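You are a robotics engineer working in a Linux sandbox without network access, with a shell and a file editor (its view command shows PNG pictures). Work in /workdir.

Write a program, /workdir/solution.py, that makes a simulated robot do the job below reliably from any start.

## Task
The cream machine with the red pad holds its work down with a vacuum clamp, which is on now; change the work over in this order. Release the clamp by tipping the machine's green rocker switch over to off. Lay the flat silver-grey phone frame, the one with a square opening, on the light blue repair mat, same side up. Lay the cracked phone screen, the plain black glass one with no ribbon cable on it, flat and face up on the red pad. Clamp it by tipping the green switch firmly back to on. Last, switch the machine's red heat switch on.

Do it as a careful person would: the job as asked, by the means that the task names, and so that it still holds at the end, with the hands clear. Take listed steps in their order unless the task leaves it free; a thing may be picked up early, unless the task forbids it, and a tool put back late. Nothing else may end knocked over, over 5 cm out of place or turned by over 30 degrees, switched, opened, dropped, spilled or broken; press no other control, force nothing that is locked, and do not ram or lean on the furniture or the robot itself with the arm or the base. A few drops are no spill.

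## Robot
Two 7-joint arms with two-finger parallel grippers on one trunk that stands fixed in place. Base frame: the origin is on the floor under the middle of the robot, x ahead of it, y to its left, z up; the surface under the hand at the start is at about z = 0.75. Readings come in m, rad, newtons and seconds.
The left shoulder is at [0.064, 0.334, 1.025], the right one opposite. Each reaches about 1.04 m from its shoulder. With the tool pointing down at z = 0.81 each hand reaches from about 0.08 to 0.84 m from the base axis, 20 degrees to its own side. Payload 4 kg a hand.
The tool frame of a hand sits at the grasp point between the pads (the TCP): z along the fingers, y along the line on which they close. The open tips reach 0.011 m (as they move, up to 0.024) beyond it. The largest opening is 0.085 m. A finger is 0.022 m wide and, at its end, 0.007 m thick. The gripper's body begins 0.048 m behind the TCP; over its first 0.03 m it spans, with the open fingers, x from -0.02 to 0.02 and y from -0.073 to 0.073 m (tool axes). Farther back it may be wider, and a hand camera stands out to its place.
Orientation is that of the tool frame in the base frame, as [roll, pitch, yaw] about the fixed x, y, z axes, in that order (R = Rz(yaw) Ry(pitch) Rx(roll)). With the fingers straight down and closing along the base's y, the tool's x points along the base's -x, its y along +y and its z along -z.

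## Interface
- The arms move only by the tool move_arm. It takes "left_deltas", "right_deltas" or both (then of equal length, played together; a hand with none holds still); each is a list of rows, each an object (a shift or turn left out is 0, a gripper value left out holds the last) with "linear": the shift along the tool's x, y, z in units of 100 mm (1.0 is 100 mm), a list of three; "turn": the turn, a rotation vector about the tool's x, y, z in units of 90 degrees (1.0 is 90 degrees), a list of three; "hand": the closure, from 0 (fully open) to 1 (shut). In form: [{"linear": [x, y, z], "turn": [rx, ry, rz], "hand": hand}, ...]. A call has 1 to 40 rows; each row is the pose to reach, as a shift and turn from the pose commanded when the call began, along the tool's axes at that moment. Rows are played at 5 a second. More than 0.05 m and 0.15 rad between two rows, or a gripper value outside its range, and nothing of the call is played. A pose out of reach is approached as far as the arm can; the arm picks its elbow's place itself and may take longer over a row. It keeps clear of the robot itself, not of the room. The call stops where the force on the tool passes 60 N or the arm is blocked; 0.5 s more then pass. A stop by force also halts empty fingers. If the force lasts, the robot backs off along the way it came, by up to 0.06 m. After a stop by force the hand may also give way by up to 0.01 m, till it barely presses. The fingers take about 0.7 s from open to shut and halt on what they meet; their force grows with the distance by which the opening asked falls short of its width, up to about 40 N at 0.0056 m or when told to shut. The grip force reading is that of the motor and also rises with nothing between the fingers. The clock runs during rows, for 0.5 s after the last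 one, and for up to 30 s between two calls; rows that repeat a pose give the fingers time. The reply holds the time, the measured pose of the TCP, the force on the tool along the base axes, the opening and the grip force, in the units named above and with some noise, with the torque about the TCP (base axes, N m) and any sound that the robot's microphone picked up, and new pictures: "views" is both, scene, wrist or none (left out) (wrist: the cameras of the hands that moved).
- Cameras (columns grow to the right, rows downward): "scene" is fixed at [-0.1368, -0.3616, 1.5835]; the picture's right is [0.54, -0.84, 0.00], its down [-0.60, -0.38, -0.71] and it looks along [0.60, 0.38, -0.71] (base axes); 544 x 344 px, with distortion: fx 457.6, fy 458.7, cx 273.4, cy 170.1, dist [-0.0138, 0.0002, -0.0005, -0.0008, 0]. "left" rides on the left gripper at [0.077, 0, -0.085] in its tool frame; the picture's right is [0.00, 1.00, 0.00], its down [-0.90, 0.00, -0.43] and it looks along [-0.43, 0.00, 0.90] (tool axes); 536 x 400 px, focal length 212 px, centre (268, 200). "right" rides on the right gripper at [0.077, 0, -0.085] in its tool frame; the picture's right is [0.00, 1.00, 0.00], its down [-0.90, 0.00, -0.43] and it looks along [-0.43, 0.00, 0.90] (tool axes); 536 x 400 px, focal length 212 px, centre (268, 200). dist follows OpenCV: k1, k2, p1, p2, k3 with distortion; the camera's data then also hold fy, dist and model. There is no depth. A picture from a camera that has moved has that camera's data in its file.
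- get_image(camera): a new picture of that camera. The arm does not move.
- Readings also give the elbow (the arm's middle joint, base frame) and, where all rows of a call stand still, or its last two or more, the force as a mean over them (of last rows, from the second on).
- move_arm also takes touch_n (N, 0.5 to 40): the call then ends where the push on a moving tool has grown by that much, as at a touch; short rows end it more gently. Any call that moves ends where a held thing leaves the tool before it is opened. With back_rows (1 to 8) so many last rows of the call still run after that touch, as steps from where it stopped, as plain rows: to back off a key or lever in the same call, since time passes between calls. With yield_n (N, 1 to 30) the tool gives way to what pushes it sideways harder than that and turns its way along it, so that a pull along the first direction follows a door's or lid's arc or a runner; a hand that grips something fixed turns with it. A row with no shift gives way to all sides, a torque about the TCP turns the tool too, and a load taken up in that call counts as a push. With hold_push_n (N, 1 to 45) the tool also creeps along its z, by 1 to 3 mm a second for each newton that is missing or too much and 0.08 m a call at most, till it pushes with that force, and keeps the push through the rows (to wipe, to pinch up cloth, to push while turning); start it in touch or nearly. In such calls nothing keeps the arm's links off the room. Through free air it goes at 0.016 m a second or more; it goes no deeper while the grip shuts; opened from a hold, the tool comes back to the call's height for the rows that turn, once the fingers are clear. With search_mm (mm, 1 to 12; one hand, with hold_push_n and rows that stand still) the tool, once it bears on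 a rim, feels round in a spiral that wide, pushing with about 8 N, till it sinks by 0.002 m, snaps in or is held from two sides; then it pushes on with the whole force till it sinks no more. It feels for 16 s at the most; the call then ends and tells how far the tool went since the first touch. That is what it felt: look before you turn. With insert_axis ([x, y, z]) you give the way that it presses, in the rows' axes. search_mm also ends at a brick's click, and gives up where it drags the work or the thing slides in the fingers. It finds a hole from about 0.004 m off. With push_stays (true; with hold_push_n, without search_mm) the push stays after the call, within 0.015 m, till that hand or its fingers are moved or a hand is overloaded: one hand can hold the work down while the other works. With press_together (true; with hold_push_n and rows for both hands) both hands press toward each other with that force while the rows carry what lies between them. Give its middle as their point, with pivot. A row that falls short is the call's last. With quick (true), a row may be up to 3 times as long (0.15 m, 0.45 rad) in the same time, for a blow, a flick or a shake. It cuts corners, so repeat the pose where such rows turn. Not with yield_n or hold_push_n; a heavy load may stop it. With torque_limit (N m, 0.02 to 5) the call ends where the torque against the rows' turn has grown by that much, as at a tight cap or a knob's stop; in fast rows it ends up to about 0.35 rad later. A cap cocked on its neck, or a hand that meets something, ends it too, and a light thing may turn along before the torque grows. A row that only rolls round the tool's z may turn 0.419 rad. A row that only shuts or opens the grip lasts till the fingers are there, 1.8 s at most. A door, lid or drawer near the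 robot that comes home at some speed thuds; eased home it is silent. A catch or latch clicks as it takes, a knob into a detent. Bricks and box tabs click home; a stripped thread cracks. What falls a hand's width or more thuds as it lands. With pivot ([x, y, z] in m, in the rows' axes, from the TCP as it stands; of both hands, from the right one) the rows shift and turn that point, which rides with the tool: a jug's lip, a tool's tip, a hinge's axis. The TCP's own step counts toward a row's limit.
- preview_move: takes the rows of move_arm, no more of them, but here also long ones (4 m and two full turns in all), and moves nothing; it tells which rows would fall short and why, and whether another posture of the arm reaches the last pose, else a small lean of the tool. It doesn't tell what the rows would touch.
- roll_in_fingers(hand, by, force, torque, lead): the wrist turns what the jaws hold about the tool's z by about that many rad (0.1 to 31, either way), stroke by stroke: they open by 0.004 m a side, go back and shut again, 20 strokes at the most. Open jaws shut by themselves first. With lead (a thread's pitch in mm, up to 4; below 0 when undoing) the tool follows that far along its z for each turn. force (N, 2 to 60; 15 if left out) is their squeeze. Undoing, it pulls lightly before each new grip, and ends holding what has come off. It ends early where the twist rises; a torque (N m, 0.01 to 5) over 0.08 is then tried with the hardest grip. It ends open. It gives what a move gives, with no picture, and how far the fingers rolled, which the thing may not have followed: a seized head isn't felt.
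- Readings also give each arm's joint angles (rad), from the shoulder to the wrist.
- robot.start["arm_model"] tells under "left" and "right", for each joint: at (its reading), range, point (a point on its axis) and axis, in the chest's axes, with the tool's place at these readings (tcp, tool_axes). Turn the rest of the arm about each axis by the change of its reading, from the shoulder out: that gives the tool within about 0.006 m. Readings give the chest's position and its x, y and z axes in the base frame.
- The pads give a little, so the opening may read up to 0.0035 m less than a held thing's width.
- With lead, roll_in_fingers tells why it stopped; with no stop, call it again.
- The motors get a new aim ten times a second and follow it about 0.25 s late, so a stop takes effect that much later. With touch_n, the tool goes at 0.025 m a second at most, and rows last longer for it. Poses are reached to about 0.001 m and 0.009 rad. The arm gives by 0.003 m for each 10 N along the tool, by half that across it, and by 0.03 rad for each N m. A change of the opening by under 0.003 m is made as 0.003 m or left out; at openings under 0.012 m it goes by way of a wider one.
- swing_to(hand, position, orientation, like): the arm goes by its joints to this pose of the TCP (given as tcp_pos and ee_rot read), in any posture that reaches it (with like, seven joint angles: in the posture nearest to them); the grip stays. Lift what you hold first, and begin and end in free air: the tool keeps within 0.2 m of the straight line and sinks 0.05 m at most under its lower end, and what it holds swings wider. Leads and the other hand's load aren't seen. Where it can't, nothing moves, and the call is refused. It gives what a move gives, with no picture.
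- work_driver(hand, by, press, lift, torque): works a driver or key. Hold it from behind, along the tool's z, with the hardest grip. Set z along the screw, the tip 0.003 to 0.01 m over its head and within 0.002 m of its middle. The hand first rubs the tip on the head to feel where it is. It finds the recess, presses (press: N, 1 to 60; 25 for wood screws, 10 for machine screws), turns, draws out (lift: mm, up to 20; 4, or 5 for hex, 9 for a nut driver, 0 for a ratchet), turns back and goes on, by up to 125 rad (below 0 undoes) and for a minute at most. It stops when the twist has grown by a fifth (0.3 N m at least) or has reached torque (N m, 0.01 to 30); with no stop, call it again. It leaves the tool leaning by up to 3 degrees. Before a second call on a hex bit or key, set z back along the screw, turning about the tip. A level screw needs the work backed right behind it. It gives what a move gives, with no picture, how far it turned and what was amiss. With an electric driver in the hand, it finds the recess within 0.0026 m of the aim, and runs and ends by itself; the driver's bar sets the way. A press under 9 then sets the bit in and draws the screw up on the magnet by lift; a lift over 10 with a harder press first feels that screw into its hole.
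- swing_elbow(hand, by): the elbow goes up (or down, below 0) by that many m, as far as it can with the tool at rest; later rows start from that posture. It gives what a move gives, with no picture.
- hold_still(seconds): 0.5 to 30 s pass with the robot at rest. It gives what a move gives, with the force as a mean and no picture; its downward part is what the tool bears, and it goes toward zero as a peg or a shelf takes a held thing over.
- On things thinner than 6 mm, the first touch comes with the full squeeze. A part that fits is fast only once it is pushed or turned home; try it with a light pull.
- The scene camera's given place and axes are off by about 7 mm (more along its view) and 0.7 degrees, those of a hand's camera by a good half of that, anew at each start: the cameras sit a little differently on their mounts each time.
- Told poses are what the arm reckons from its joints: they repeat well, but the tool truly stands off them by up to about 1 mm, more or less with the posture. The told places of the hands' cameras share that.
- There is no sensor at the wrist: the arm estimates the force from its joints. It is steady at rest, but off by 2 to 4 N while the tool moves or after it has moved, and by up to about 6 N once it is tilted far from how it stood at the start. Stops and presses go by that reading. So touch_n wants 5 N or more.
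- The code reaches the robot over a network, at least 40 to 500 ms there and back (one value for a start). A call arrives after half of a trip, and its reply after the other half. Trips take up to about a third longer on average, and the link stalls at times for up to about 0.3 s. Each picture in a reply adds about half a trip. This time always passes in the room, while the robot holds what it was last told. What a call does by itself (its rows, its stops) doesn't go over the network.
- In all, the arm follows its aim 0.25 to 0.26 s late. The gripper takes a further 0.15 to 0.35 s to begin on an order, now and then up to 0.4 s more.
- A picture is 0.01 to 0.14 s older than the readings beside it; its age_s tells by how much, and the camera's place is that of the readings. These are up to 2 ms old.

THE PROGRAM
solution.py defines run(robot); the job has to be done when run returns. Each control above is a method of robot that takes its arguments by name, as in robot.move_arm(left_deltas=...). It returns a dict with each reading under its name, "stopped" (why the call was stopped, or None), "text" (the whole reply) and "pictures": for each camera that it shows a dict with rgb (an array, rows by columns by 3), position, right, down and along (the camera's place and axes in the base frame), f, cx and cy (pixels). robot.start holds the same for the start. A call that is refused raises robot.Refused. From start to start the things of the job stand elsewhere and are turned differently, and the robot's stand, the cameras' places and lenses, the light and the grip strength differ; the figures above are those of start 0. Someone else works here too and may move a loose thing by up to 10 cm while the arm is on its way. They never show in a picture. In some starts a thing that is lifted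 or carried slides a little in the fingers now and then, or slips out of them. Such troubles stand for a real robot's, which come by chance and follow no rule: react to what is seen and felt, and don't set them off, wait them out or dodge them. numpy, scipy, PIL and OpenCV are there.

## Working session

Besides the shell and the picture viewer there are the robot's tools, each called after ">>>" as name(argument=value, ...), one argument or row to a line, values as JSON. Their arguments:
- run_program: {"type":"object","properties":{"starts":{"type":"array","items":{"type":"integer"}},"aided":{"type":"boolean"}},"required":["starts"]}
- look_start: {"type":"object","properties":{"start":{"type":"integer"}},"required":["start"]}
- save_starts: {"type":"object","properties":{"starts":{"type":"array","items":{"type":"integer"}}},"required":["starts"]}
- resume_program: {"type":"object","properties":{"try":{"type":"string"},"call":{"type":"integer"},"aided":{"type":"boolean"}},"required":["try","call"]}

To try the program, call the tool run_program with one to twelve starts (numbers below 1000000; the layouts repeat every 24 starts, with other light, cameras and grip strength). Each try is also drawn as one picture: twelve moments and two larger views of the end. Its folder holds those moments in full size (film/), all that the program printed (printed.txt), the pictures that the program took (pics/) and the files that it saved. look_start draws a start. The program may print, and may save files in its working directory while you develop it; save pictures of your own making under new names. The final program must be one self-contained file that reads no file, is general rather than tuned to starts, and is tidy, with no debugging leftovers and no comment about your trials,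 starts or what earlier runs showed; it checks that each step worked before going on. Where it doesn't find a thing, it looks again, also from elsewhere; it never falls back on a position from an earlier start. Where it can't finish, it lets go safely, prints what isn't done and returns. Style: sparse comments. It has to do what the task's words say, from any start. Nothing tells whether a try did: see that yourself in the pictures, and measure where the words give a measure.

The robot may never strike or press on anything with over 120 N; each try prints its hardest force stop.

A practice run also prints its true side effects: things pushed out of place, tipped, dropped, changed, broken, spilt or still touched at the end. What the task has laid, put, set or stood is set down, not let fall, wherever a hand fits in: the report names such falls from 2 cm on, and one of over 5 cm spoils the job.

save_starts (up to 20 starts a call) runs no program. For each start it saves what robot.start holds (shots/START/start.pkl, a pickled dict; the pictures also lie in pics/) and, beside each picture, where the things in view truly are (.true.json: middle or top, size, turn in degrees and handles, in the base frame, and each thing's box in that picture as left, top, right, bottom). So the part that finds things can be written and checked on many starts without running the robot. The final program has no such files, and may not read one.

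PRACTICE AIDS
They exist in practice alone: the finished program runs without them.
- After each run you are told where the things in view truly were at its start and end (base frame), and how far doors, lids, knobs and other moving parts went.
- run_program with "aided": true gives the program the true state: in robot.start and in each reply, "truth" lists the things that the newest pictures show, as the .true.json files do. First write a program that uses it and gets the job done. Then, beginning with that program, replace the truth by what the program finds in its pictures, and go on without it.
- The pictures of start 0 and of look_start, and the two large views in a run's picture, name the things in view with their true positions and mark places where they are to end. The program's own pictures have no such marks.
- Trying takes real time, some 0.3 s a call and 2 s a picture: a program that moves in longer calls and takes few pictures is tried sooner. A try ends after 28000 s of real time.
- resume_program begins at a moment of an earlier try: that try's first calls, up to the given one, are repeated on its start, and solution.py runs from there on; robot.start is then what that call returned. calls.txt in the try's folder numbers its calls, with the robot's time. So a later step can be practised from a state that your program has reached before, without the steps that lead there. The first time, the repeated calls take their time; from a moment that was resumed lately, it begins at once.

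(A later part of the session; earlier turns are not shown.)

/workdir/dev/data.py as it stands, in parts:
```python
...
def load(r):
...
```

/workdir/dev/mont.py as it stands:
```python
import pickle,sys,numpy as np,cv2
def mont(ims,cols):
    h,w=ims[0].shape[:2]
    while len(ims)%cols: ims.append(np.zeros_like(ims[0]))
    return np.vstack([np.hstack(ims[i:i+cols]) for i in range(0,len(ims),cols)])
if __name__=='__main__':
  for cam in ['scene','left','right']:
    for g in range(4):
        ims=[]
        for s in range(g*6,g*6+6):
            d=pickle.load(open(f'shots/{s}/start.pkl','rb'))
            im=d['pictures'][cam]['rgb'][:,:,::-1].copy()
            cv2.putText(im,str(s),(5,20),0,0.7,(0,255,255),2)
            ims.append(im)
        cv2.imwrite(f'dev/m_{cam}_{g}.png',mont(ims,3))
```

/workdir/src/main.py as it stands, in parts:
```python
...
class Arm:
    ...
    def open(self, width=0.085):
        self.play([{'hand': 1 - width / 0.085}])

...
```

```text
truly, parts that move: vacuum switch turns from -9 (shut) to 9 (open) degrees: 9 at the start, -9 to 9 on the way, 9 at the end; heat switch turns from -9 (shut) to 9 (open) degrees: -9 at the start, -9 to 9 on the way, 9 at the end; temperature dial turns from 0 (shut) to 270 (open) degrees: 0 at the start, 0 to 0 on the way, 0 at the end; tweezer leaf turns from 0 (shut) to 3 (open) degrees: -0 at the start, -0 to -0 on the way, -0 at the end; curing box lid turns from 0 (shut) to 105 (open) degrees: -0 at the start, -0 to -0 on the way, -0 at the end; curing start button slides from 0 (shut) to 3 (open) mm: -0 at the start, -0 to -0 on the way, -0 at the end; glass cleaner spray trigger turns from 0 (shut) to 20 (open) degrees: -0 at the start, -0 to -0 on the way, -0 at the end
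Done: the frame is on the mat, the screen is clamped on the pad and the heat is on.

start 25: the program ran to its end; ended at 410 s after 244 calls; force stops 0; side effects: none; picture: runs/023_start25/film.png
truly, at the start (base frame, m): vacuum switch middle [0.35, -0.205, 0.811], turned to 9.0 degrees (shut -9.0, open 9.0); phone midframe middle [0.427, -0.246, 0.832], turned 92.0 degrees; silicone repair mat middle [0.447, 0.151, 0.753], turned -90.0 degrees; cracked phone screen middle [0.347, 0.213, 0.754], turned -93.0 degrees; separator pad top [0.45, -0.255, 0.83], turned -90.0 degrees; heat switch middle [0.35, -0.175, 0.811], turned to -9.0 degrees (shut -9.0, open 9.0); temperature dial middle [0.349, -0.325, 0.818], turned to 0.0 degrees (shut 0.0, open 270.0); heated screen separator middle [0.412, -0.255, 0.79], turned -90.0 degrees; cleaning brush middle [0.458, 0.076, 0.761], turned 45.0 degrees; nylon pry stick middle [0.452, 0.04, 0.754], turned 26.0 degrees; sim card middle [0.456, 0.152, 0.753], turned -90.0 degrees; steel probe middle [0.448, 0.026, 0.755], turned 18.0 degrees; phone circuit board middle [0.526, 0.076, 0.754], turned -92.0 degrees; cross precision screwdriver middle [0.437, 0.01, 0.759], turned 26.0 degrees; flux brush middle [0.452, 0.006, 0.756], turned 26.0 degrees; tweezer leaf middle [0.389, 0.021, 0.757], turned to -0.0 degrees (shut 0.0, open 3.0)
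truly, at the end (base frame, m): vacuum switch middle [0.35, -0.205, 0.811], turned to 9.0 degrees (shut -9.0, open 9.0); phone midframe middle [0.371, 0.104, 0.754], turned 61.0 degrees; silicone repair mat middle [0.447, 0.151, 0.753], turned -90.0 degrees; cracked phone screen middle [0.448, -0.261, 0.831], turned 91.0 degrees; separator pad top [0.45, -0.255, 0.83], turned -90.0 degrees; heat switch middle [0.35, -0.175, 0.811], turned to 9.0 degrees (shut -9.0, open 9.0); temperature dial middle [0.349, -0.325, 0.818], turned to 0.0 degrees (shut 0.0, open 270.0); heated screen separator middle [0.412, -0.255, 0.79], turned -90.0 degrees; curing box lid middle [0.454, -0.55, 0.804], turned to -0.0 degrees (shut 0.0, open 105.0); uv curing box middle [0.426, -0.55, 0.773], turned -90.0 degrees; heated screen separator cord middle [0.611, -0.245, 0.76]; flat precision screwdriver middle [0.555, -0.122, 0.755], turned 3.0 degrees; star precision screwdriver middle [0.55, -0.095, 0.755], turned -6.0 degrees; curing start button middle [0.366, -0.63, 0.798], slid to -0.0 (shut 0.0, open 0.003); microscope head middle [0.467, 0.77, 0.961], slid to 0.03 (shut 0.0, open 0.03); flux syringe middle [0.43, -0.017, 0.759], turned 25.0 degrees
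truly, parts that move: vacuum switch turns from -9 (shut) to 9 (open) degrees: 9 at the start, -9 to 9 on the way, 9 at the end; heat switch turns from -9 (shut) to 9 (open) degrees: -9 at the start, -9 to 9 on the way, 9 at the end; temperature dial turns from 0 (shut) to 270 (open) degrees: 0 at the start, 0 to 0 on the way, 0 at the end; tweezer leaf turns from 0 (shut) to 3 (open) degrees: -0 at the start, -0 to -0 on the way, -0 at the end; microscope head slides from 0 (shut) to 30 (open) mm: 30 at the start, 30 to 30 on the way, 30 at the end; focus knob turns from 0 (shut) to 270 (open) degrees: 269.8 at the start, 269.8 to 269.8 on the way, 269.8 at the end; glass cleaner spray trigger turns from 0 (shut) to 20 (open) degrees: -0 at the start, -0 to -0 on the way, -0 at the end; curing box lid turns from 0 (shut) to 105 (open) degrees: -0 at the start, -0 to -0 on the way, -0 at the end
Done: the frame is on the mat, the screen is clamped on the pad and the heat is on.

start 26: the program ran to its end; ended at 269 s after 135 calls; force stops 0; side effects: none; picture: runs/023_start26/film.png
truly, at the start (base frame, m): vacuum switch middle [0.4, -0.155, 0.811], turned to 9.0 degrees (shut -9.0, open 9.0); phone midframe middle [0.491, -0.237, 0.832], turned -110.0 degrees; silicone repair mat middle [0.497, 0.201, 0.753], turned -90.0 degrees; cracked phone screen middle [0.397, 0.263, 0.754], turned -93.0 degrees; separator pad top [0.5, -0.205, 0.83], turned -90.0 degrees; heat switch middle [0.4, -0.125, 0.811], turned to -9.0 degrees (shut -9.0, open 9.0); temperature dial middle [0.399, -0.275, 0.818], turned to 0.0 degrees (shut 0.0, open 270.0); heated screen separator middle [0.462, -0.205, 0.79], turned -90.0 degrees; curing box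 lid middle [0.504, -0.5, 0.804], turned to -0.0 degrees (shut 0.0, open 105.0); uv curing box middle [0.476, -0.5, 0.773], turned -90.0 degrees; cleaning brush middle [0.508, 0.126, 0.761], turned 45.0 degrees; tweezer leaf middle [0.439, 0.071, 0.757], turned to -0.0 degrees (shut 0.0, open 3.0); black tweezers middle [0.437, 0.068, 0.754], turned -132.0 degrees; cross precision screwdriver middle [0.487, 0.06, 0.759], turned 26.0 degrees; nylon pry stick middle [0.502, 0.09, 0.754], turned 26.0 degrees; steel probe middle [0.498, 0.076, 0.755], turned 18.0 degrees
truly, at the end (base frame, m): vacuum switch middle [0.4, -0.155, 0.811], turned to 9.0 degrees (shut -9.0, open 9.0); phone midframe middle [0.39, 0.154, 0.754], turned -90.0 degrees; silicone repair mat middle [0.497, 0.201, 0.753], turned -90.0 degrees; cracked phone screen middle [0.501, -0.205, 0.831], turned -90.0 degrees; separator pad top [0.5, -0.205, 0.83], turned -90.0 degrees; heat switch middle [0.4, -0.125, 0.811], turned to 9.0 degrees (shut -9.0, open 9.0); temperature dial middle [0.399, -0.275, 0.818], turned to 0.0 degrees (shut 0.0, open 270.0); heated screen separator middle [0.462, -0.205, 0.79], turned -90.0 degrees; curing box lid middle [0.504, -0.5, 0.804], turned to -0.0 degrees (shut 0.0, open 105.0); uv curing box middle [0.476, -0.5, 0.773], turned -90.0 degrees; heated screen separator cord middle [0.661, -0.195, 0.76]; flat precision screwdriver middle [0.605, -0.072, 0.755], turned 3.0 degrees; star precision screwdriver middle [0.6, -0.045, 0.755], turned -6.0 degrees; curing start button middle [0.416, -0.58, 0.798], slid to -0.0 (shut 0.0, open 0.003); flux syringe middle [0.48, 0.033, 0.759], turned 26.0 degrees; small glue tube middle [0.427, 0.042, 0.757], turned -142.0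 degrees
truly, parts that move: vacuum switch turns from -9 (shut) to 9 (open) degrees: 9 at the start, -9 to 9 on the way, 9 at the end; heat switch turns from -9 (shut) to 9 (open) degrees: -9 at the start, -9 to 9 on the way, 9 at the end; temperature dial turns from 0 (shut) to 270 (open) degrees: 0 at the start, 0 to 0 on the way, 0 at the end; curing box lid turns from 0 (shut) to 105 (open) degrees: -0 at the start, -0 to -0 on the way, -0 at the end; tweezer leaf turns from 0 (shut) to 3 (open) degrees: -0 at the start, -0 to -0 on the way, -0 at the end; curing start button slides from 0 (shut) to 3 (open) mm: -0 at the start, -0 to -0 on the way, -0 at the end; microscope head slides from 0 (shut) to 30 (open) mm: 30 at the start, 30 to 30 on the way, 30 at the end; glass cleaner spray trigger turns from 0 (shut) to 20 (open) degrees: -0 at the start, -0 to -0 on the way, -0 at the end
Done: the frame is on the mat, the screen is clamped on the pad and the heat is on.

start 27: the program ran to its end; ended at 265 s after 159 calls; force stops 0; side effects: none; picture: runs/023_start27/film.png
truly, at the start (base frame, m): vacuum switch middle [0.4, -0.155, 0.811], turned to 9.0 degrees (shut -9.0, open 9.0); phone midframe middle [0.514, -0.236, 0.832], turned -73.0 degrees; silicone repair mat middle [0.497, 0.201, 0.753], turned -90.0 degrees; cracked phone screen middle [0.397, 0.263, 0.754], turned -93.0 degrees; separator pad top [0.5, -0.205, 0.83], turned -90.0 degrees; heat switch middle [0.4, -0.125, 0.811], turned to -9.0 degrees (shut -9.0, open 9.0); temperature dial middle [0.399, -0.275, 0.818], turned to 0.0 degrees (shut 0.0, open 270.0); heated screen separator middle [0.462, -0.205, 0.79], turned -90.0 degrees; cleaning brush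 middle [0.508, 0.126, 0.761], turned 45.0 degrees; tweezer leaf middle [0.439, 0.071, 0.757], turned to -0.0 degrees (shut 0.0, open 3.0); curing box lid middle [0.504, -0.5, 0.804], turned to -0.0 degrees (shut 0.0, open 105.0); black tweezers middle [0.437, 0.068, 0.754], turned -132.0 degrees; cross precision screwdriver middle [0.487, 0.06, 0.759], turned 26.0 degrees; nylon pry stick middle [0.502, 0.09, 0.754], turned 26.0 degrees; steel probe middle [0.498, 0.076, 0.755], turned 18.0 degrees; sim card middle [0.506, 0.202, 0.753], turned -90.0 degrees
truly, at the end (base frame, m): vacuum switch middle [0.4, -0.155, 0.811], turned to 9.0 degrees (shut -9.0, open 9.0); phone midframe middle [0.422, 0.154, 0.754], turned -119.0 degrees; silicone repair mat middle [0.497, 0.201, 0.753], turned -90.0 degrees; cracked phone screen middle [0.5, -0.205, 0.831], turned -90.0 degrees; separator pad top [0.5, -0.205, 0.83], turned -90.0 degrees; heat switch middle [0.4, -0.125, 0.811], turned to 9.0 degrees (shut -9.0, open 9.0); temperature dial middle [0.399, -0.275, 0.818], turned to 0.0 degrees (shut 0.0, open 270.0); heated screen separator middle [0.462, -0.205, 0.79], turned -90.0 degrees; curing box lid middle [0.504, -0.5, 0.804], turned to -0.0 degrees (shut 0.0, open 105.0); uv curing box middle [0.476, -0.5, 0.773], turned -90.0 degrees; heated screen separator cord middle [0.661, -0.195, 0.76]; flat precision screwdriver middle [0.605, -0.072, 0.755], turned 3.0 degrees; star precision screwdriver middle [0.6, -0.045, 0.755], turned -6.0 degrees; curing start button middle [0.416, -0.58, 0.798], slid to -0.0 (shut 0.0, open 0.003); flux syringe middle [0.48, 0.033, 0.759], turned 26.0 degrees; small glue tube middle [0.427, 0.042, 0.757], turned -142.0 degrees
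truly, parts that move: vacuum switch turns from -9 (shut) to 9 (open) degrees: 9 at the start, -9 to 9 on the way, 9 at the end; heat switch turns from -9 (shut) to 9 (open) degrees: -9 at the start, -9 to 9 on the way, 9 at the end; temperature dial turns from 0 (shut) to 270 (open) degrees: 0 at the start, 0 to 0 on the way, 0 at the end; tweezer leaf turns from 0 (shut) to 3 (open) degrees: -0 at the start, -0 to -0 on the way, -0 at the end; curing box lid turns from 0 (shut) to 105 (open) degrees: -0 at the start, -0 to -0 on the way, -0 at the end; curing start button slides from 0 (shut) to 3 (open) mm: -0 at the start, -0 to -0 on the way, -0 at the end; glass cleaner spray trigger turns from 0 (shut) to 20 (open) degrees: -0 at the start, -0 to -0 on the way, -0 at the end
Done: the frame is on the mat, the screen is clamped on the pad and the heat is on.

start 6: the program ran to its end; ended at 331 s after 197 calls; force stops 0; side effects: none; picture: runs/023_start6/film.png
truly, at the start (base frame, m): vacuum switch middle [0.35, -0.155, 0.811], turned to 9.0 degrees (shut -9.0, open 9.0); phone midframe middle [0.472, -0.214, 0.832], turned -88.0 degrees; silicone repair mat middle [0.447, 0.201, 0.753], turned -90.0 degrees; cracked phone screen middle [0.347, 0.263, 0.754], turned -93.0 degrees; separator pad top [0.45, -0.205, 0.83], turned -90.0 degrees; heat switch middle [0.35, -0.125, 0.811], turned to -9.0 degrees (shut -9.0, open 9.0); temperature dial middle [0.349, -0.275, 0.818], turned to 0.0 degrees (shut 0.0, open 270.0); heated screen separator middle [0.412, -0.205, 0.79], turned -90.0 degrees; tweezer leaf middle [0.389, 0.071, 0.757], turned to -0.0 degrees (shut 0.0, open 3.0); black tweezers middle [0.387, 0.068,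 0.754], turned -132.0 degrees; small glue tube middle [0.377, 0.042, 0.757], turned -142.0 degrees; cross precision screwdriver middle [0.437, 0.06, 0.759], turned 26.0 degrees; cleaning brush middle [0.458, 0.126, 0.761], turned 45.0 degrees; flux syringe middle [0.43, 0.033, 0.759], turned 26.0 degrees; steel probe middle [0.448, 0.076, 0.755], turned 18.0 degrees; nylon pry stick middle [0.452, 0.09, 0.754], turned 26.0 degrees
truly, at the end (base frame, m): vacuum switch middle [0.35, -0.155, 0.811], turned to 9.0 degrees (shut -9.0, open 9.0); phone midframe middle [0.339, 0.156, 0.754], turned -90.0 degrees; silicone repair mat middle [0.447, 0.201, 0.753], turned -90.0 degrees; cracked phone screen middle [0.451, -0.211, 0.831], turned -90.0 degrees; separator pad top [0.45, -0.205, 0.83], turned -90.0 degrees; heat switch middle [0.35, -0.125, 0.811], turned to 9.0 degrees (shut -9.0, open 9.0); temperature dial middle [0.349, -0.275, 0.818], turned to 0.0 degrees (shut 0.0, open 270.0); heated screen separator middle [0.412, -0.205, 0.79], turned -90.0 degrees; curing box lid middle [0.454, -0.5, 0.804], turned to -0.0 degrees (shut 0.0, open 105.0); uv curing box middle [0.426, -0.5, 0.773], turned -90.0 degrees; heated screen separator cord middle [0.611, -0.195, 0.76]; flat precision screwdriver middle [0.555, -0.072, 0.755], turned 3.0 degrees; star precision screwdriver middle [0.55, -0.045, 0.755], turned -6.0 degrees; curing start button middle [0.366, -0.58, 0.798], slid to -0.0 (shut 0.0, open 0.003); flux syringe middle [0.43, 0.033, 0.759], turned 26.0 degrees; small glue tube middle [0.377, 0.042, 0.757], turned -142.0 degrees
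truly, parts that move: vacuum switch turns from -9 (shut) to 9 (open) degrees: 9 at the start, -9 to 9 on the way, 9 at the end; heat switch turns from -9 (shut) to 9 (open) degrees: -9 at the start, -9 to 9 on the way, 9 at the end; temperature dial turns from 0 (shut) to 270 (open) degrees: 0 at the start, 0 to 0 on the way, 0 at the end; tweezer leaf turns from 0 (shut) to 3 (open) degrees: -0 at the start, -0 to -0 on the way, -0 at the end; microscope head slides from 0 (shut) to 30 (open) mm: 30 at the start, 30 to 30 on the way, 30 at the end; curing box lid turns from 0 (shut) to 105 (open) degrees: -0 at the start, -0 to -0 on the way, -0 at the end; curing start button slides from 0 (shut) to 3 (open) mm: -0 at the start, -0 to -0 on the way, -0 at the end; glass cleaner spray trigger turns from 0 (shut) to 20 (open) degrees: -0 at the start, -0 to -0 on the way, -0 at the end
Done: the frame is on the mat, the screen is clamped on the pad and the heat is on.

start 29: the program ran to its end; ended at 319 s after 185 calls; force stops 0; side effects: none; picture: runs/023_start29/film.png
truly, at the start (base frame, m): vacuum switch middle [0.3, -0.205, 0.811], turned to 9.0 degrees (shut -9.0, open 9.0); phone midframe middle [0.38, -0.257, 0.832], turned 87.0 degrees; silicone repair mat middle [0.397, 0.151, 0.753], turned -90.0 degrees; cracked phone screen middle [0.297, 0.213, 0.754], turned -93.0 degrees; separator pad top [0.4, -0.255, 0.83], turned -90.0 degrees; heat switch middle [0.3, -0.175, 0.811], turned to -9.0 degrees (shut -9.0, open 9.0); curing box lid middle [0.404, -0.55, 0.804], turned to -0.0 degrees (shut 0.0, open 105.0); uv curing box cord middle [0.567, -0.603, 0.759]; uv curing box middle [0.376, -0.55, 0.773], turned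 -90.0 degrees; curing start button middle [0.316, -0.63, 0.798], slid to -0.0 (shut 0.0, open 0.003); temperature dial middle [0.299, -0.325, 0.818], turned to 0.0 degrees (shut 0.0, open 270.0); uv curing box plug middle [0.685, -0.61, 0.765], turned -90.0 degrees; cleaning brush middle [0.408, 0.076, 0.761], turned 45.0 degrees; cross precision screwdriver middle [0.387, 0.01, 0.759], turned 26.0 degrees; tweezer leaf middle [0.339, 0.021, 0.757], turned to -0.0 degrees (shut 0.0, open 3.0); nylon pry stick middle [0.402, 0.04, 0.754], turned 26.0 degrees
truly, at the end (base frame, m): vacuum switch middle [0.3, -0.205, 0.811], turned to 9.0 degrees (shut -9.0, open 9.0); phone midframe middle [0.289, 0.107, 0.754], turned 89.0 degrees; silicone repair mat middle [0.397, 0.152, 0.753], turned -90.0 degrees; cracked phone screen middle [0.403, -0.257, 0.831], turned -88.0 degrees; separator pad top [0.4, -0.255, 0.83], turned -90.0 degrees; heat switch middle [0.3, -0.175, 0.811], turned to 9.0 degrees (shut -9.0, open 9.0); temperature dial middle [0.299, -0.325, 0.818], turned to 0.0 degrees (shut 0.0, open 270.0); heated screen separator middle [0.362, -0.255, 0.79], turned -90.0 degrees; curing box lid middle [0.404, -0.55, 0.804], turned to -0.0 degrees (shut 0.0, open 105.0); uv curing box middle [0.376, -0.55, 0.773], turned -90.0 degrees; heated screen separator cord middle [0.561, -0.245, 0.76]; flat precision screwdriver middle [0.505, -0.122, 0.755], turned 3.0 degrees; star precision screwdriver middle [0.5, -0.095, 0.755], turned -6.0 degrees; curing start button middle [0.316, -0.63, 0.798], slid to -0.0 (shut 0.0, open 0.003); flux syringe middle [0.38, -0.017, 0.759], turned 25.0 degrees; small glue tube middle [0.327, -0.008, 0.757], turned -142.0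 degrees
truly, parts that move: vacuum switch turns from -9 (shut) to 9 (open) degrees: 9 at the start, -9 to 9 on the way, 9 at the end; heat switch turns from -9 (shut) to 9 (open) degrees: -9 at the start, -9 to 9 on the way, 9 at the end; curing box lid turns from 0 (shut) to 105 (open) degrees: -0 at the start, -0 to -0 on the way, -0 at the end; curing start button slides from 0 (shut) to 3 (open) mm: -0 at the start, -0 to -0 on the way, -0 at the end; temperature dial turns from 0 (shut) to 270 (open) degrees: 0 at the start, 0 to 0 on the way, 0 at the end; tweezer leaf turns from 0 (shut) to 3 (open) degrees: -0 at the start, -0 to -0 on the way, -0 at the end; glass cleaner spray trigger turns from 0 (shut) to 20 (open) degrees: -0 at the start, -0 to -0 on the way, -0 at the end
Done: the frame is on the mat, the screen is clamped on the pad and the heat is on.
```

```bash
cd /workdir && for s in 21 25 6 29 23 27 18; do echo == $s; grep -v "machine\|display\|stop [0-9]* the force\|swing\|calib\|spots\|repair mat\| grip " runs/023_start$s/out.txt | grep -v "^ *File\|^    " | awk '{ if ($0 ~ /False|left the|stop/) {for(i=2;i>=1;i--) if (b[i]!="") print b[i]; delete b; n=4} if (n>0) {print; n--} else {b[2]=b[1]; b[1]=$0} }' | cut -c1-150; done
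```

```text
== 21
 155.9 pick True 0.0741 41.9 [-0.105, 0.536, 0.077, 2.002, -0.778, 0.723, 2.114]
 157.5   refit #31 [ 1.   0.8 -1.4] [0.1 2.8 0.1] True [ 0.482 -0.264  0.854] TRUE [0.483, -0.264, 0.854] 75.0 3
 159.9   stop 5 the held thing left the tool; the commanded pose is now the [ 0.463 -0.123  0.873] [-2.3, 1.8, -2.2] w 0.0653
 159.9 carry False 0.0653
 269.4 LET GO 43, in lay_frame
<run_path>.Unfinished: the phone frame was not found

== 25
 103.0 located #23 cracked screen [0.346 0.274 0.754] y-275.6 t0.9 TRUE [0.348, 0.276, 0.755] -96.0 1
 120.2 located #27 phone frame [ 0.425 -0.247  0.833] y-267.9 t1.1 TRUE [0.427, -0.246, 0.832] 92.0 0
 126.7   refit #29 [-0.2  0.3  0. ] [ 0.  0. -0.] False [ 0.425 -0.247  0.833] TRUE [0.427, -0.246, 0.832] 92.0 0
 126.7 pick False 0.0851 0.1 [-0.396, 0.513, -0.368, 2.047, -0.419, 0.703, 2.011]
 130.7 located #30 phone frame [ 0.425 -0.247  0.833] y-267.9 t0.3 TRUE [0.427, -0.246, 0.832] 92.0 0
 136.8   refit #32 [-0.4 -0.1  0. ] [ 0.  0. -0.] False [ 0.425 -0.247  0.833] TRUE [0.427, -0.246, 0.832] 92.0 0
 141.7 lower -4.0
 144.8 pick True 0.0741 24.5 [-0.351, 0.541, -0.412, 2.075, -0.419, 0.607, 1.95]
 146.2   refit #33 [ 8.6 -3.7  2.1] [  0.6 -32.    0.8] False [ 0.428 -0.238  0.858] TRUE [0.426, -0.246, 0.855] 92.0 0
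 149.9   refit #34 [0.4 1.6 0.3] [-0.1  0.5 -0.5] False [0.367 0.103 0.859] TRUE [0.37, 0.104, 0.858] 62.0 1
 152.7   refit #35 [-0.7  3.5  6.7] [-0.  -1.  -0.1] False [0.366 0.103 0.773] TRUE [0.371, 0.104, 0.766] 61.0 1
 157.2 lower -0.3
 157.2 carry True 0.0741
 161.7 located #36 phone frame [0.369 0.103 0.754] y-299.0 t0.3 TRUE [0.371, 0.104, 0.754] 61.0 0
 181.5 pick True 0.0725 19.5 [1.014, 0.922, -0.058, 1.466, -0.377, 0.375, 0.761]
 183.8   refit #40 [ 0.8  1.1 -0.4] [-0.1  0.9 -0.2] True [0.345 0.277 0.852] TRUE [0.347, 0.277, 0.853] -95.0 0
 187.2   stop 14 the held thing left the tool; the commanded pose is now th [ 0.415 -0.085  0.873] [-1.3, -0.2, 0.6] w 0.0651
 187.2 carry False 0.0651
 193.5 located #42 cracked screen [ 0.4   -0.064  0.762] y-270.7 t9.5 TRUE [0.401, -0.063, 0.763] -91.0 9
 200.4   refit #44 [ 0.3  0.  -0. ] [ 0.   0.  -0.1] True [ 0.4   -0.064  0.762] TRUE [0.401, -0.063, 0.763] -91.0 9
 204.8 lower 11.2
 207.3 pick False 0.0651 0.0 [-0.175, 0.806, -0.599, 2.136, -0.794, 0.243, 2.073]
 212.0 located #45 cracked screen [ 0.4   -0.064  0.762] y-271.1 t9.7 TRUE [0.401, -0.063, 0.763] -91.0 9
 218.2   refit #47 [ 5.8 -0.2 -0. ] [-0.  -0.   0.5] False [ 0.4   -0.059  0.763] TRUE [0.401, -0.063, 0.763] -91.0 9
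 218.2 pick False 0.0851 0.1 [-0.155, 0.833, -0.695, 2.15, -0.836, 0.113, 2.075]
 222.8 located #48 cracked screen [ 0.4   -0.064  0.762] y-270.9 t9.5 TRUE [0.401, -0.063, 0.763] -91.0 9
 236.2   refit #50 [ 1.2 -1.8  0. ] [ 0.   0.  -0.2] True [ 0.401 -0.063  0.762] TRUE [0.401, -0.063, 0.763] -91.0 9
 242.2 lower None
 246.7   refit #51 [-7.2 -0.5  6.5] [ 0.1 -1.6 -0.2] True [ 0.402 -0.07   0.86 ] TRUE [0.401, -0.063, 0.86] -91.0 9
 248.3   refit #52 [ 2.6  0.7 -0.3] [-0.   0.1  0.8] True [ 0.4   -0.058  0.855] TRUE [0.4, -0.055, 0.854] -91.0 2
 255.4   stop 4 the held thing left the tool; the commanded pose is now the [ 0.43  -0.186  0.865] [-2.2, 0.3, 0.2] w 0.0639
 255.4 carry False 0.0639
 264.9 located #54 cracked screen [ 0.427 -0.176  0.83 ] y-169.0 t0.7 TRUE [0.429, -0.176, 0.831] 11.0 0
 272.6   refit #56 [ 0.6 -0.1  0. ] [0.  0.  0.1] True [ 0.426 -0.176  0.832] TRUE [0.429, -0.176, 0.831] 11.0 0
 277.2 lower -3.6
 279.9 pick True 0.0725 17.0 [-0.028, 0.466, -0.682, 2.368, -1.454, -0.447, 1.194]
 281.3   refit #57 [-0.8 -0.3 -0.4] [-0.  -0.8  0.9] True [ 0.428 -0.175  0.855] TRUE [0.43, -0.175, 0.854] 11.0 0
 283.3   stop 5 the held thing left the tool; the commanded pose is now the [ 0.436 -0.204  0.872] [-1.7, -0.7, -0.8] w 0.0649
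 283.3 carry False 0.0649
 288.8 located #59 cracked screen [ 0.436 -0.201  0.829] y-326.3 t1.8 TRUE [0.437, -0.201, 0.831] 34.0 0
 296.1   refit #61 [-0.9  0.6  0. ] [ 0.   0.  -0.1] True [ 0.435 -0.201  0.832] TRUE [0.437, -0.201, 0.831] 34.0 0
 300.4 lower -3.5
 310.7 carry True 0.0725
 327.0 located #65 cracked screen [ 0.438 -0.241  0.831] y-283.0 t1.4 TRUE [0.44, -0.24, 0.831] 77.0 0
 333.7   refit #67 [ 5.4 -0.3  0. ] [0.  0.  0.7] False [ 0.44  -0.236  0.832] TRUE [0.44, -0.24, 0.831] 77.0 0
 333.7 pick False 0.0851 0.0 [-0.37, 0.478, -0.349, 2.115, -0.539, 0.565, 1.866]
 337.6 located #68 cracked screen [ 0.438 -0.242  0.831] y-282.8 t2.7 TRUE [0.44, -0.24, 0.831] 77.0 0
 343.8   refit #70 [ 6.1 -3.8  0. ] [0.  0.  3.7] False [ 0.443 -0.237  0.832] TRUE [0.44, -0.24, 0.831] 77.0 0
 348.1 lower -3.4
 351.4 pick True 0.0725 14.7 [-0.312, 0.518, -0.382, 2.112, -0.538, 0.496, 1.799]
 352.8   refit #71 [ 5.  -0.   7.7] [0.2 7.2 1.6] False [ 0.439 -0.237  0.864] TRUE [0.44, -0.24, 0.855] 78.0 0
 354.6   refit #72 [10.1 -1.8  4. ] [  0.1 -10.5  -0.7] True [ 0.449 -0.245  0.861] TRUE [0.448, -0.253, 0.856] 91.0 0
 356.2   refit #73 [-8.6  2.4 -1. ] [0.2 8.  1.3] True [ 0.444 -0.265  0.843] TRUE [0.446, -0.265, 0.837] 91.0 4
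 359.1 lower 3.4
== 6
 138.4 pick True 0.0739 36.9 [-0.316, 0.618, -0.405, 1.908, -0.34, 0.7, 1.855]
 139.9   refit #30 [-0.6 -0.1 -1.4] [-0.1  0.7  0.4] True [ 0.47  -0.213  0.855] TRUE [0.471, -0.214, 0.855] -87.0 0
 141.5   stop 3 the held thing left the tool; the commanded pose is now the [ 0.444 -0.138  0.872] [0.7, -1.3, -1.3] w 0.0631
 141.5 carry False 0.0631
 147.3 located #32 phone frame [ 0.468 -0.177  0.831] y-90.4 t2.9 TRUE [0.47, -0.177, 0.832] -90.0 0
 153.6   refit #34 [-0.3  0.8  0. ] [ 0.   0.  -0.1] True [ 0.469 -0.177  0.833] TRUE [0.47, -0.177, 0.832] -90.0 0
 158.2 lower -3.7
 162.9   refit #35 [-0.4 -0.2 -0.8] [-0.  -0.1  0.4] True [ 0.469 -0.177  0.856] TRUE [0.469, -0.177, 0.855] -90.0 1
 166.7   refit #36 [-1.4  1.2 -9.2] [0.  4.8 0.5] True [0.341 0.157 0.849] TRUE [0.34, 0.156, 0.857] -90.0 0
 168.6   stop 6 the held thing left the tool; the commanded pose is now the [0.338 0.158 0.805] [1.7, -0.2, -0.7] w 0.0631
 168.6 carry False 0.0631
 175.8 located #38 phone frame [0.353 0.155 0.753] y-92.7 t0.5 TRUE [0.353, 0.156, 0.754] -93.0 0
 182.1   refit #40 [-0.4  0.2  0. ] [ 0.   0.  -0.2] True [0.353 0.155 0.755] TRUE [0.353, 0.156, 0.754] -93.0 0
 187.4 lower -4.0
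 190.5 pick True 0.0739 36.9 [0.695, 0.817, -0.295, 1.815, -0.311, 0.185, 0.962]
 191.6   stop 4 the held thing left the tool; the commanded pose is now the [0.353 0.159 0.795] [-0.2, -2.2, -2.0] w 0.0631
 191.6 carry False 0.0631
 199.5 located #42 phone frame [0.353 0.155 0.753] y-92.9 t0.5 TRUE [0.353, 0.156, 0.754] -93.0 0
 206.1   refit #44 [0.2 0.1 0. ] [ 0.  0. -0.] True [0.353 0.155 0.755] TRUE [0.353, 0.156, 0.754] -93.0 0
 211.2 lower -4.0
 243.9 lower -4.1
 247.2 pick True 0.0724 36.8 [1.011, 1.014, -0.103, 1.241, -0.195, 0.487, 0.581]
 249.3   stop 8 the held thing left the tool; the commanded pose is now the [0.365 0.327 0.87 ] [-0.1, -1.7, -1.0] w 0.0616
 249.3 carry False 0.0616
 255.0 located #53 cracked screen [0.341 0.331 0.754] y-280.9 t0.9 TRUE [0.341, 0.332, 0.755] -101.0 1
 262.1   refit #55 [1.  0.2 0. ] [ 0.   0.  -0.1] True [0.341 0.332 0.755] TRUE [0.341, 0.332, 0.755] -101.0 1
 267.3 lower -4.3
== 29
  98.4 pick True 0.0724 23.4 [0.899, 0.827, -0.251, 1.761, -0.103, 0.169, 0.581]
  99.8   refit #20 [ 1.  -0.1 -2.9] [ 0.  -1.1  0.1] True [0.298 0.214 0.775] TRUE [0.297, 0.214, 0.777] -93.0 0
 101.4   stop 3 the held thing left the tool; the commanded pose is now the [0.295 0.274 0.796] [1.8, -0.7, -0.7] w 0.0652
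 101.4 carry False 0.0652
 109.2 located #22 cracked screen [0.291 0.254 0.753] y-270.8 t0.3 TRUE [0.291, 0.253, 0.754] -91.0 0
 117.2   refit #24 [-0.4  0.3  0. ] [ 0.   0.  -0.3] True [0.291 0.253 0.755] TRUE [0.291, 0.253, 0.754] -91.0 0
 122.5 lower -4.4
 204.0 lower -4.0
 207.2 pick True 0.0724 23.6 [1.035, 0.892, -0.117, 1.552, -0.37, 0.321, 0.822]
 208.7   stop 5 the held thing left the tool; the commanded pose is now the [0.295 0.277 0.851] [1.3, -0.9, 0.0] w 0.0652
 208.7 carry False 0.0652
 216.5 located #44 cracked screen [0.296 0.273 0.753] y-89.9 t0.8 TRUE [0.296, 0.274, 0.755] -90.0 0
 222.8   refit #46 [ 0.1 -0.3  0. ] [0.  0.  0.3] True [0.296 0.273 0.755] TRUE [0.296, 0.274, 0.755] -90.0 0
 227.7 lower -4.1
 230.7 pick True 0.0724 23.4 [1.031, 0.894, -0.12, 1.552, -0.358, 0.316, 0.805]
 232.3   stop 5 the held thing left the tool; the commanded pose is now the [0.296 0.277 0.86 ] [1.7, -1.3, -1.1] w 0.0656
 232.3 carry False 0.0656
 239.5 located #48 cracked screen [0.283 0.274 0.751] y-93.5 t7.8 TRUE [0.282, 0.274, 0.755] -93.0 0
 246.3   refit #50 [-0.8 -2.   0. ] [-0.  -0.  -1.6] True [0.281 0.275 0.751] TRUE [0.282, 0.274, 0.755] -93.0 0
 252.0 lower -6.7
 255.4 pick True 0.0728 23.4 [1.269, 0.869, 0.066, 1.644, -0.215, 0.157, 0.475]
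 257.6   refit #51 [-6.8  0.7 -4.6] [ 0.  -8.4 -0.7] False [0.284 0.282 0.848] TRUE [0.282, 0.275, 0.857] -93.0 1
 259.3   refit #52 [-10.2   2.5 -10.9] [  0.1 -10.6  -0.8] False [0.285 0.286 0.843] TRUE [0.281, 0.275, 0.859] -94.0 8
 264.4   refit #53 [-1.9 -3.1  9.3] [ 0.1 -7.2 -0.4] True [ 0.398 -0.255  0.864] TRUE [0.401, -0.257, 0.859] -88.0 8
 266.1   refit #54 [ 1.8  0.9 -3.6] [-0.4  0.3  2.2] True [ 0.401 -0.258  0.84 ] TRUE [0.403, -0.257, 0.839] -87.0 10
 269.4 lower 10.8
== 23
 165.1 pick True 0.0724 22.9 [1.014, 1.005, -0.117, 1.264, -0.237, 0.492, 0.698]
 167.1   refit #37 [ 1.  -0.3 -2.1] [-0.1  1.1  0.6] True [0.346 0.323 0.851] TRUE [0.346, 0.323, 0.852] -90.0 0
 171.2   stop 16 the held thing left the tool; the commanded pose is now th [ 0.439 -0.135  0.872] [-0.1, 0.4, -0.4] w 0.0648
 171.2 carry False 0.0648
 179.1 located #39 cracked screen [ 0.405 -0.07   0.805] y-252.1 t33.0 TRUE [0.405, -0.07, 0.804] -72.0 36
 186.9   refit #41 [0.  4.3 0. ] [ 0.  -0.  -3.4] False [ 0.401 -0.071  0.805] TRUE [0.405, -0.07, 0.804] -72.0 36
 186.9 pick False 0.0848 0.0 [0.553, 0.651, -0.321, 1.775, 0.414, 0.853, 0.768]
 191.1 located #42 cracked screen [ 0.407 -0.07   0.804] y-259.2 t35.3 TRUE [0.405, -0.07, 0.804] -72.0 36
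 197.5   refit #44 [ 1.2 -0.3  0. ] [ 0.  -0.   0.2] True [ 0.407 -0.069  0.804] TRUE [0.405, -0.07, 0.804] -72.0 36
 203.3 lower None
 205.8 pick True 0.0728 22.3 [0.635, 0.874, -0.281, 1.449, 0.391, 1.267, 0.742]
 207.4   refit #45 [ 0.5 -1.4  2.8] [-0.   1.  -0.1] True [ 0.409 -0.069  0.856] TRUE [0.407, -0.069, 0.858] -72.0 37
 209.8   refit #46 [  4.7  -7.8 -10. ] [  1.  -13.9   7.3] False [ 0.413 -0.066  0.845] TRUE [0.405, -0.072, 0.859] -80.0 5
 212.2   refit #47 [ 0.2 -0.8  5.5] [-0.   3.2 -0.3] True [ 0.451 -0.205  0.861] TRUE [0.449, -0.205, 0.86] -91.0 5
 213.9   refit #48 [-0.  -0.1  0.9] [-0.   0.1  0. ] True [ 0.45  -0.205  0.845] TRUE [0.448, -0.204, 0.843] -91.0 4
 218.2 lower 6.6
== 27
 169.8 pick True 0.0724 19.1 [1.002, 1.058, 0.002, 1.129, -0.421, 0.613, 0.878]
 172.0   refit #38 [-0.2  0.7 -1.7] [ 0.  -0.2 -0.4] True [0.396 0.327 0.851] TRUE [0.395, 0.327, 0.852] -90.0 0
 174.1   stop 7 the held thing left the tool; the commanded pose is now the [0.427 0.161 0.87 ] [-0.5, 0.2, -0.5] w 0.0652
 174.1 carry False 0.0652
 180.2 located #40 cracked screen [0.429 0.186 0.754] y-269.8 t2.9 TRUE [0.429, 0.188, 0.756] -90.0 0
 186.4   refit #42 [1.6 0.9 0. ] [ 0.   0.  -0.2] False [0.428 0.188 0.755] TRUE [0.429, 0.188, 0.756] -90.0 0
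 186.4 pick False 0.0853 0.1 [0.689, 0.866, -0.161, 1.573, -0.476, 0.433, 1.203]
 190.5 located #43 cracked screen [0.429 0.187 0.755] y-269.9 t2.3 TRUE [0.429, 0.188, 0.756] -90.0 0
 196.5   refit #45 [0.9 1.4 0. ] [ 0.   0.  -0.3] False [0.428 0.188 0.755] TRUE [0.429, 0.188, 0.756] -90.0 0
 201.9 lower -3.5
 205.1 pick True 0.0724 19.2 [0.763, 0.916, -0.112, 1.487, -0.492, 0.45, 1.171]
 207.2   refit #46 [ 0.1  0.2 -0.7] [-0.1 -0.3 -1. ] True [0.429 0.188 0.852] TRUE [0.429, 0.188, 0.853] -91.0 1
== 18
 106.3 located #23 cracked screen [0.396 0.32  0.752] y-95.2 t1.2 TRUE [0.397, 0.322, 0.755] -95.0 0
 127.1 located #28 phone frame [ 0.489 -0.231  0.831] y-245.8 t0.5 TRUE [0.49, -0.231, 0.832] 114.0 0
 133.9   refit #30 [-0.6 -0.1  0. ] [0.  0.  0.2] False [ 0.489 -0.232  0.833] TRUE [0.49, -0.231, 0.832] 114.0 0
 133.9 pick False 0.0849 0.0 [-0.175, 0.668, -0.206, 1.681, -0.328, 1.014, 2.201]
 138.3 located #31 phone frame [ 0.489 -0.231  0.831] y-245.8 t0.7 TRUE [0.49, -0.231, 0.832] 114.0 0
 145.0   refit #33 [-0.7 -2.3  0. ] [0.  0.  0.5] False [ 0.491 -0.231  0.833] TRUE [0.49, -0.231, 0.832] 114.0 0
 150.5 lower -5.3
 153.5 pick True 0.0741 30.9 [-0.126, 0.67, -0.213, 1.74, -0.358, 0.929, 2.187]
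 155.0   refit #34 [ 1.9  1.  -7.8] [  0.1 -15.3   0.7] False [ 0.487 -0.23   0.847] TRUE [0.489, -0.231, 0.855] 113.0 0
 159.3   refit #35 [-0.2  0.2 -1.3] [-0.1  0.5 -0.8] False [0.389 0.151 0.853] TRUE [0.388, 0.152, 0.856] 89.0 1
 162.0   refit #36 [ 0.4 -0.2  4.8] [-0.   6.9 -0.8] False [0.388 0.152 0.772] TRUE [0.388, 0.152, 0.769] 89.0 1
 166.7 lower -2.2
 166.7 carry True 0.0741
 171.7 located #37 phone frame [0.387 0.152 0.752] y-271.0 t0.7 TRUE [0.388, 0.153, 0.754] 89.0 0
```

```bash
cd /workdir
cat > dev/show2.py <<'EOF'
import pickle,sys,cv2,glob
sys.path.insert(0,'/workdir/dev')
from mont import mont
ims=[]
for a in sys.argv[1:]:
    r,s,ks=a.split(':')
    L=pickle.load(open(f'/workdir/runs/{int(r):03d}_start{s}/log.pkl','rb'))
    for i in map(int,ks.split(',')):
        e=L[i]; im=e['pic']['rgb'][:,:,::-1].copy(); cv2.putText(im,f"{s}:{i} {e['tag']}",(5,390),0,0.6,(0,255,255),2); ims.append(im)
cv2.imwrite('/workdir/dev/v.png',mont(ims,3 if len(ims)>4 else 2 if len(ims)>1 else 1))
EOF
python dev/show2.py 23:25:29,42,67,72 23:18:30 23:27:42 23:21:32 23:23:39,41
```

```text
(no output)
```

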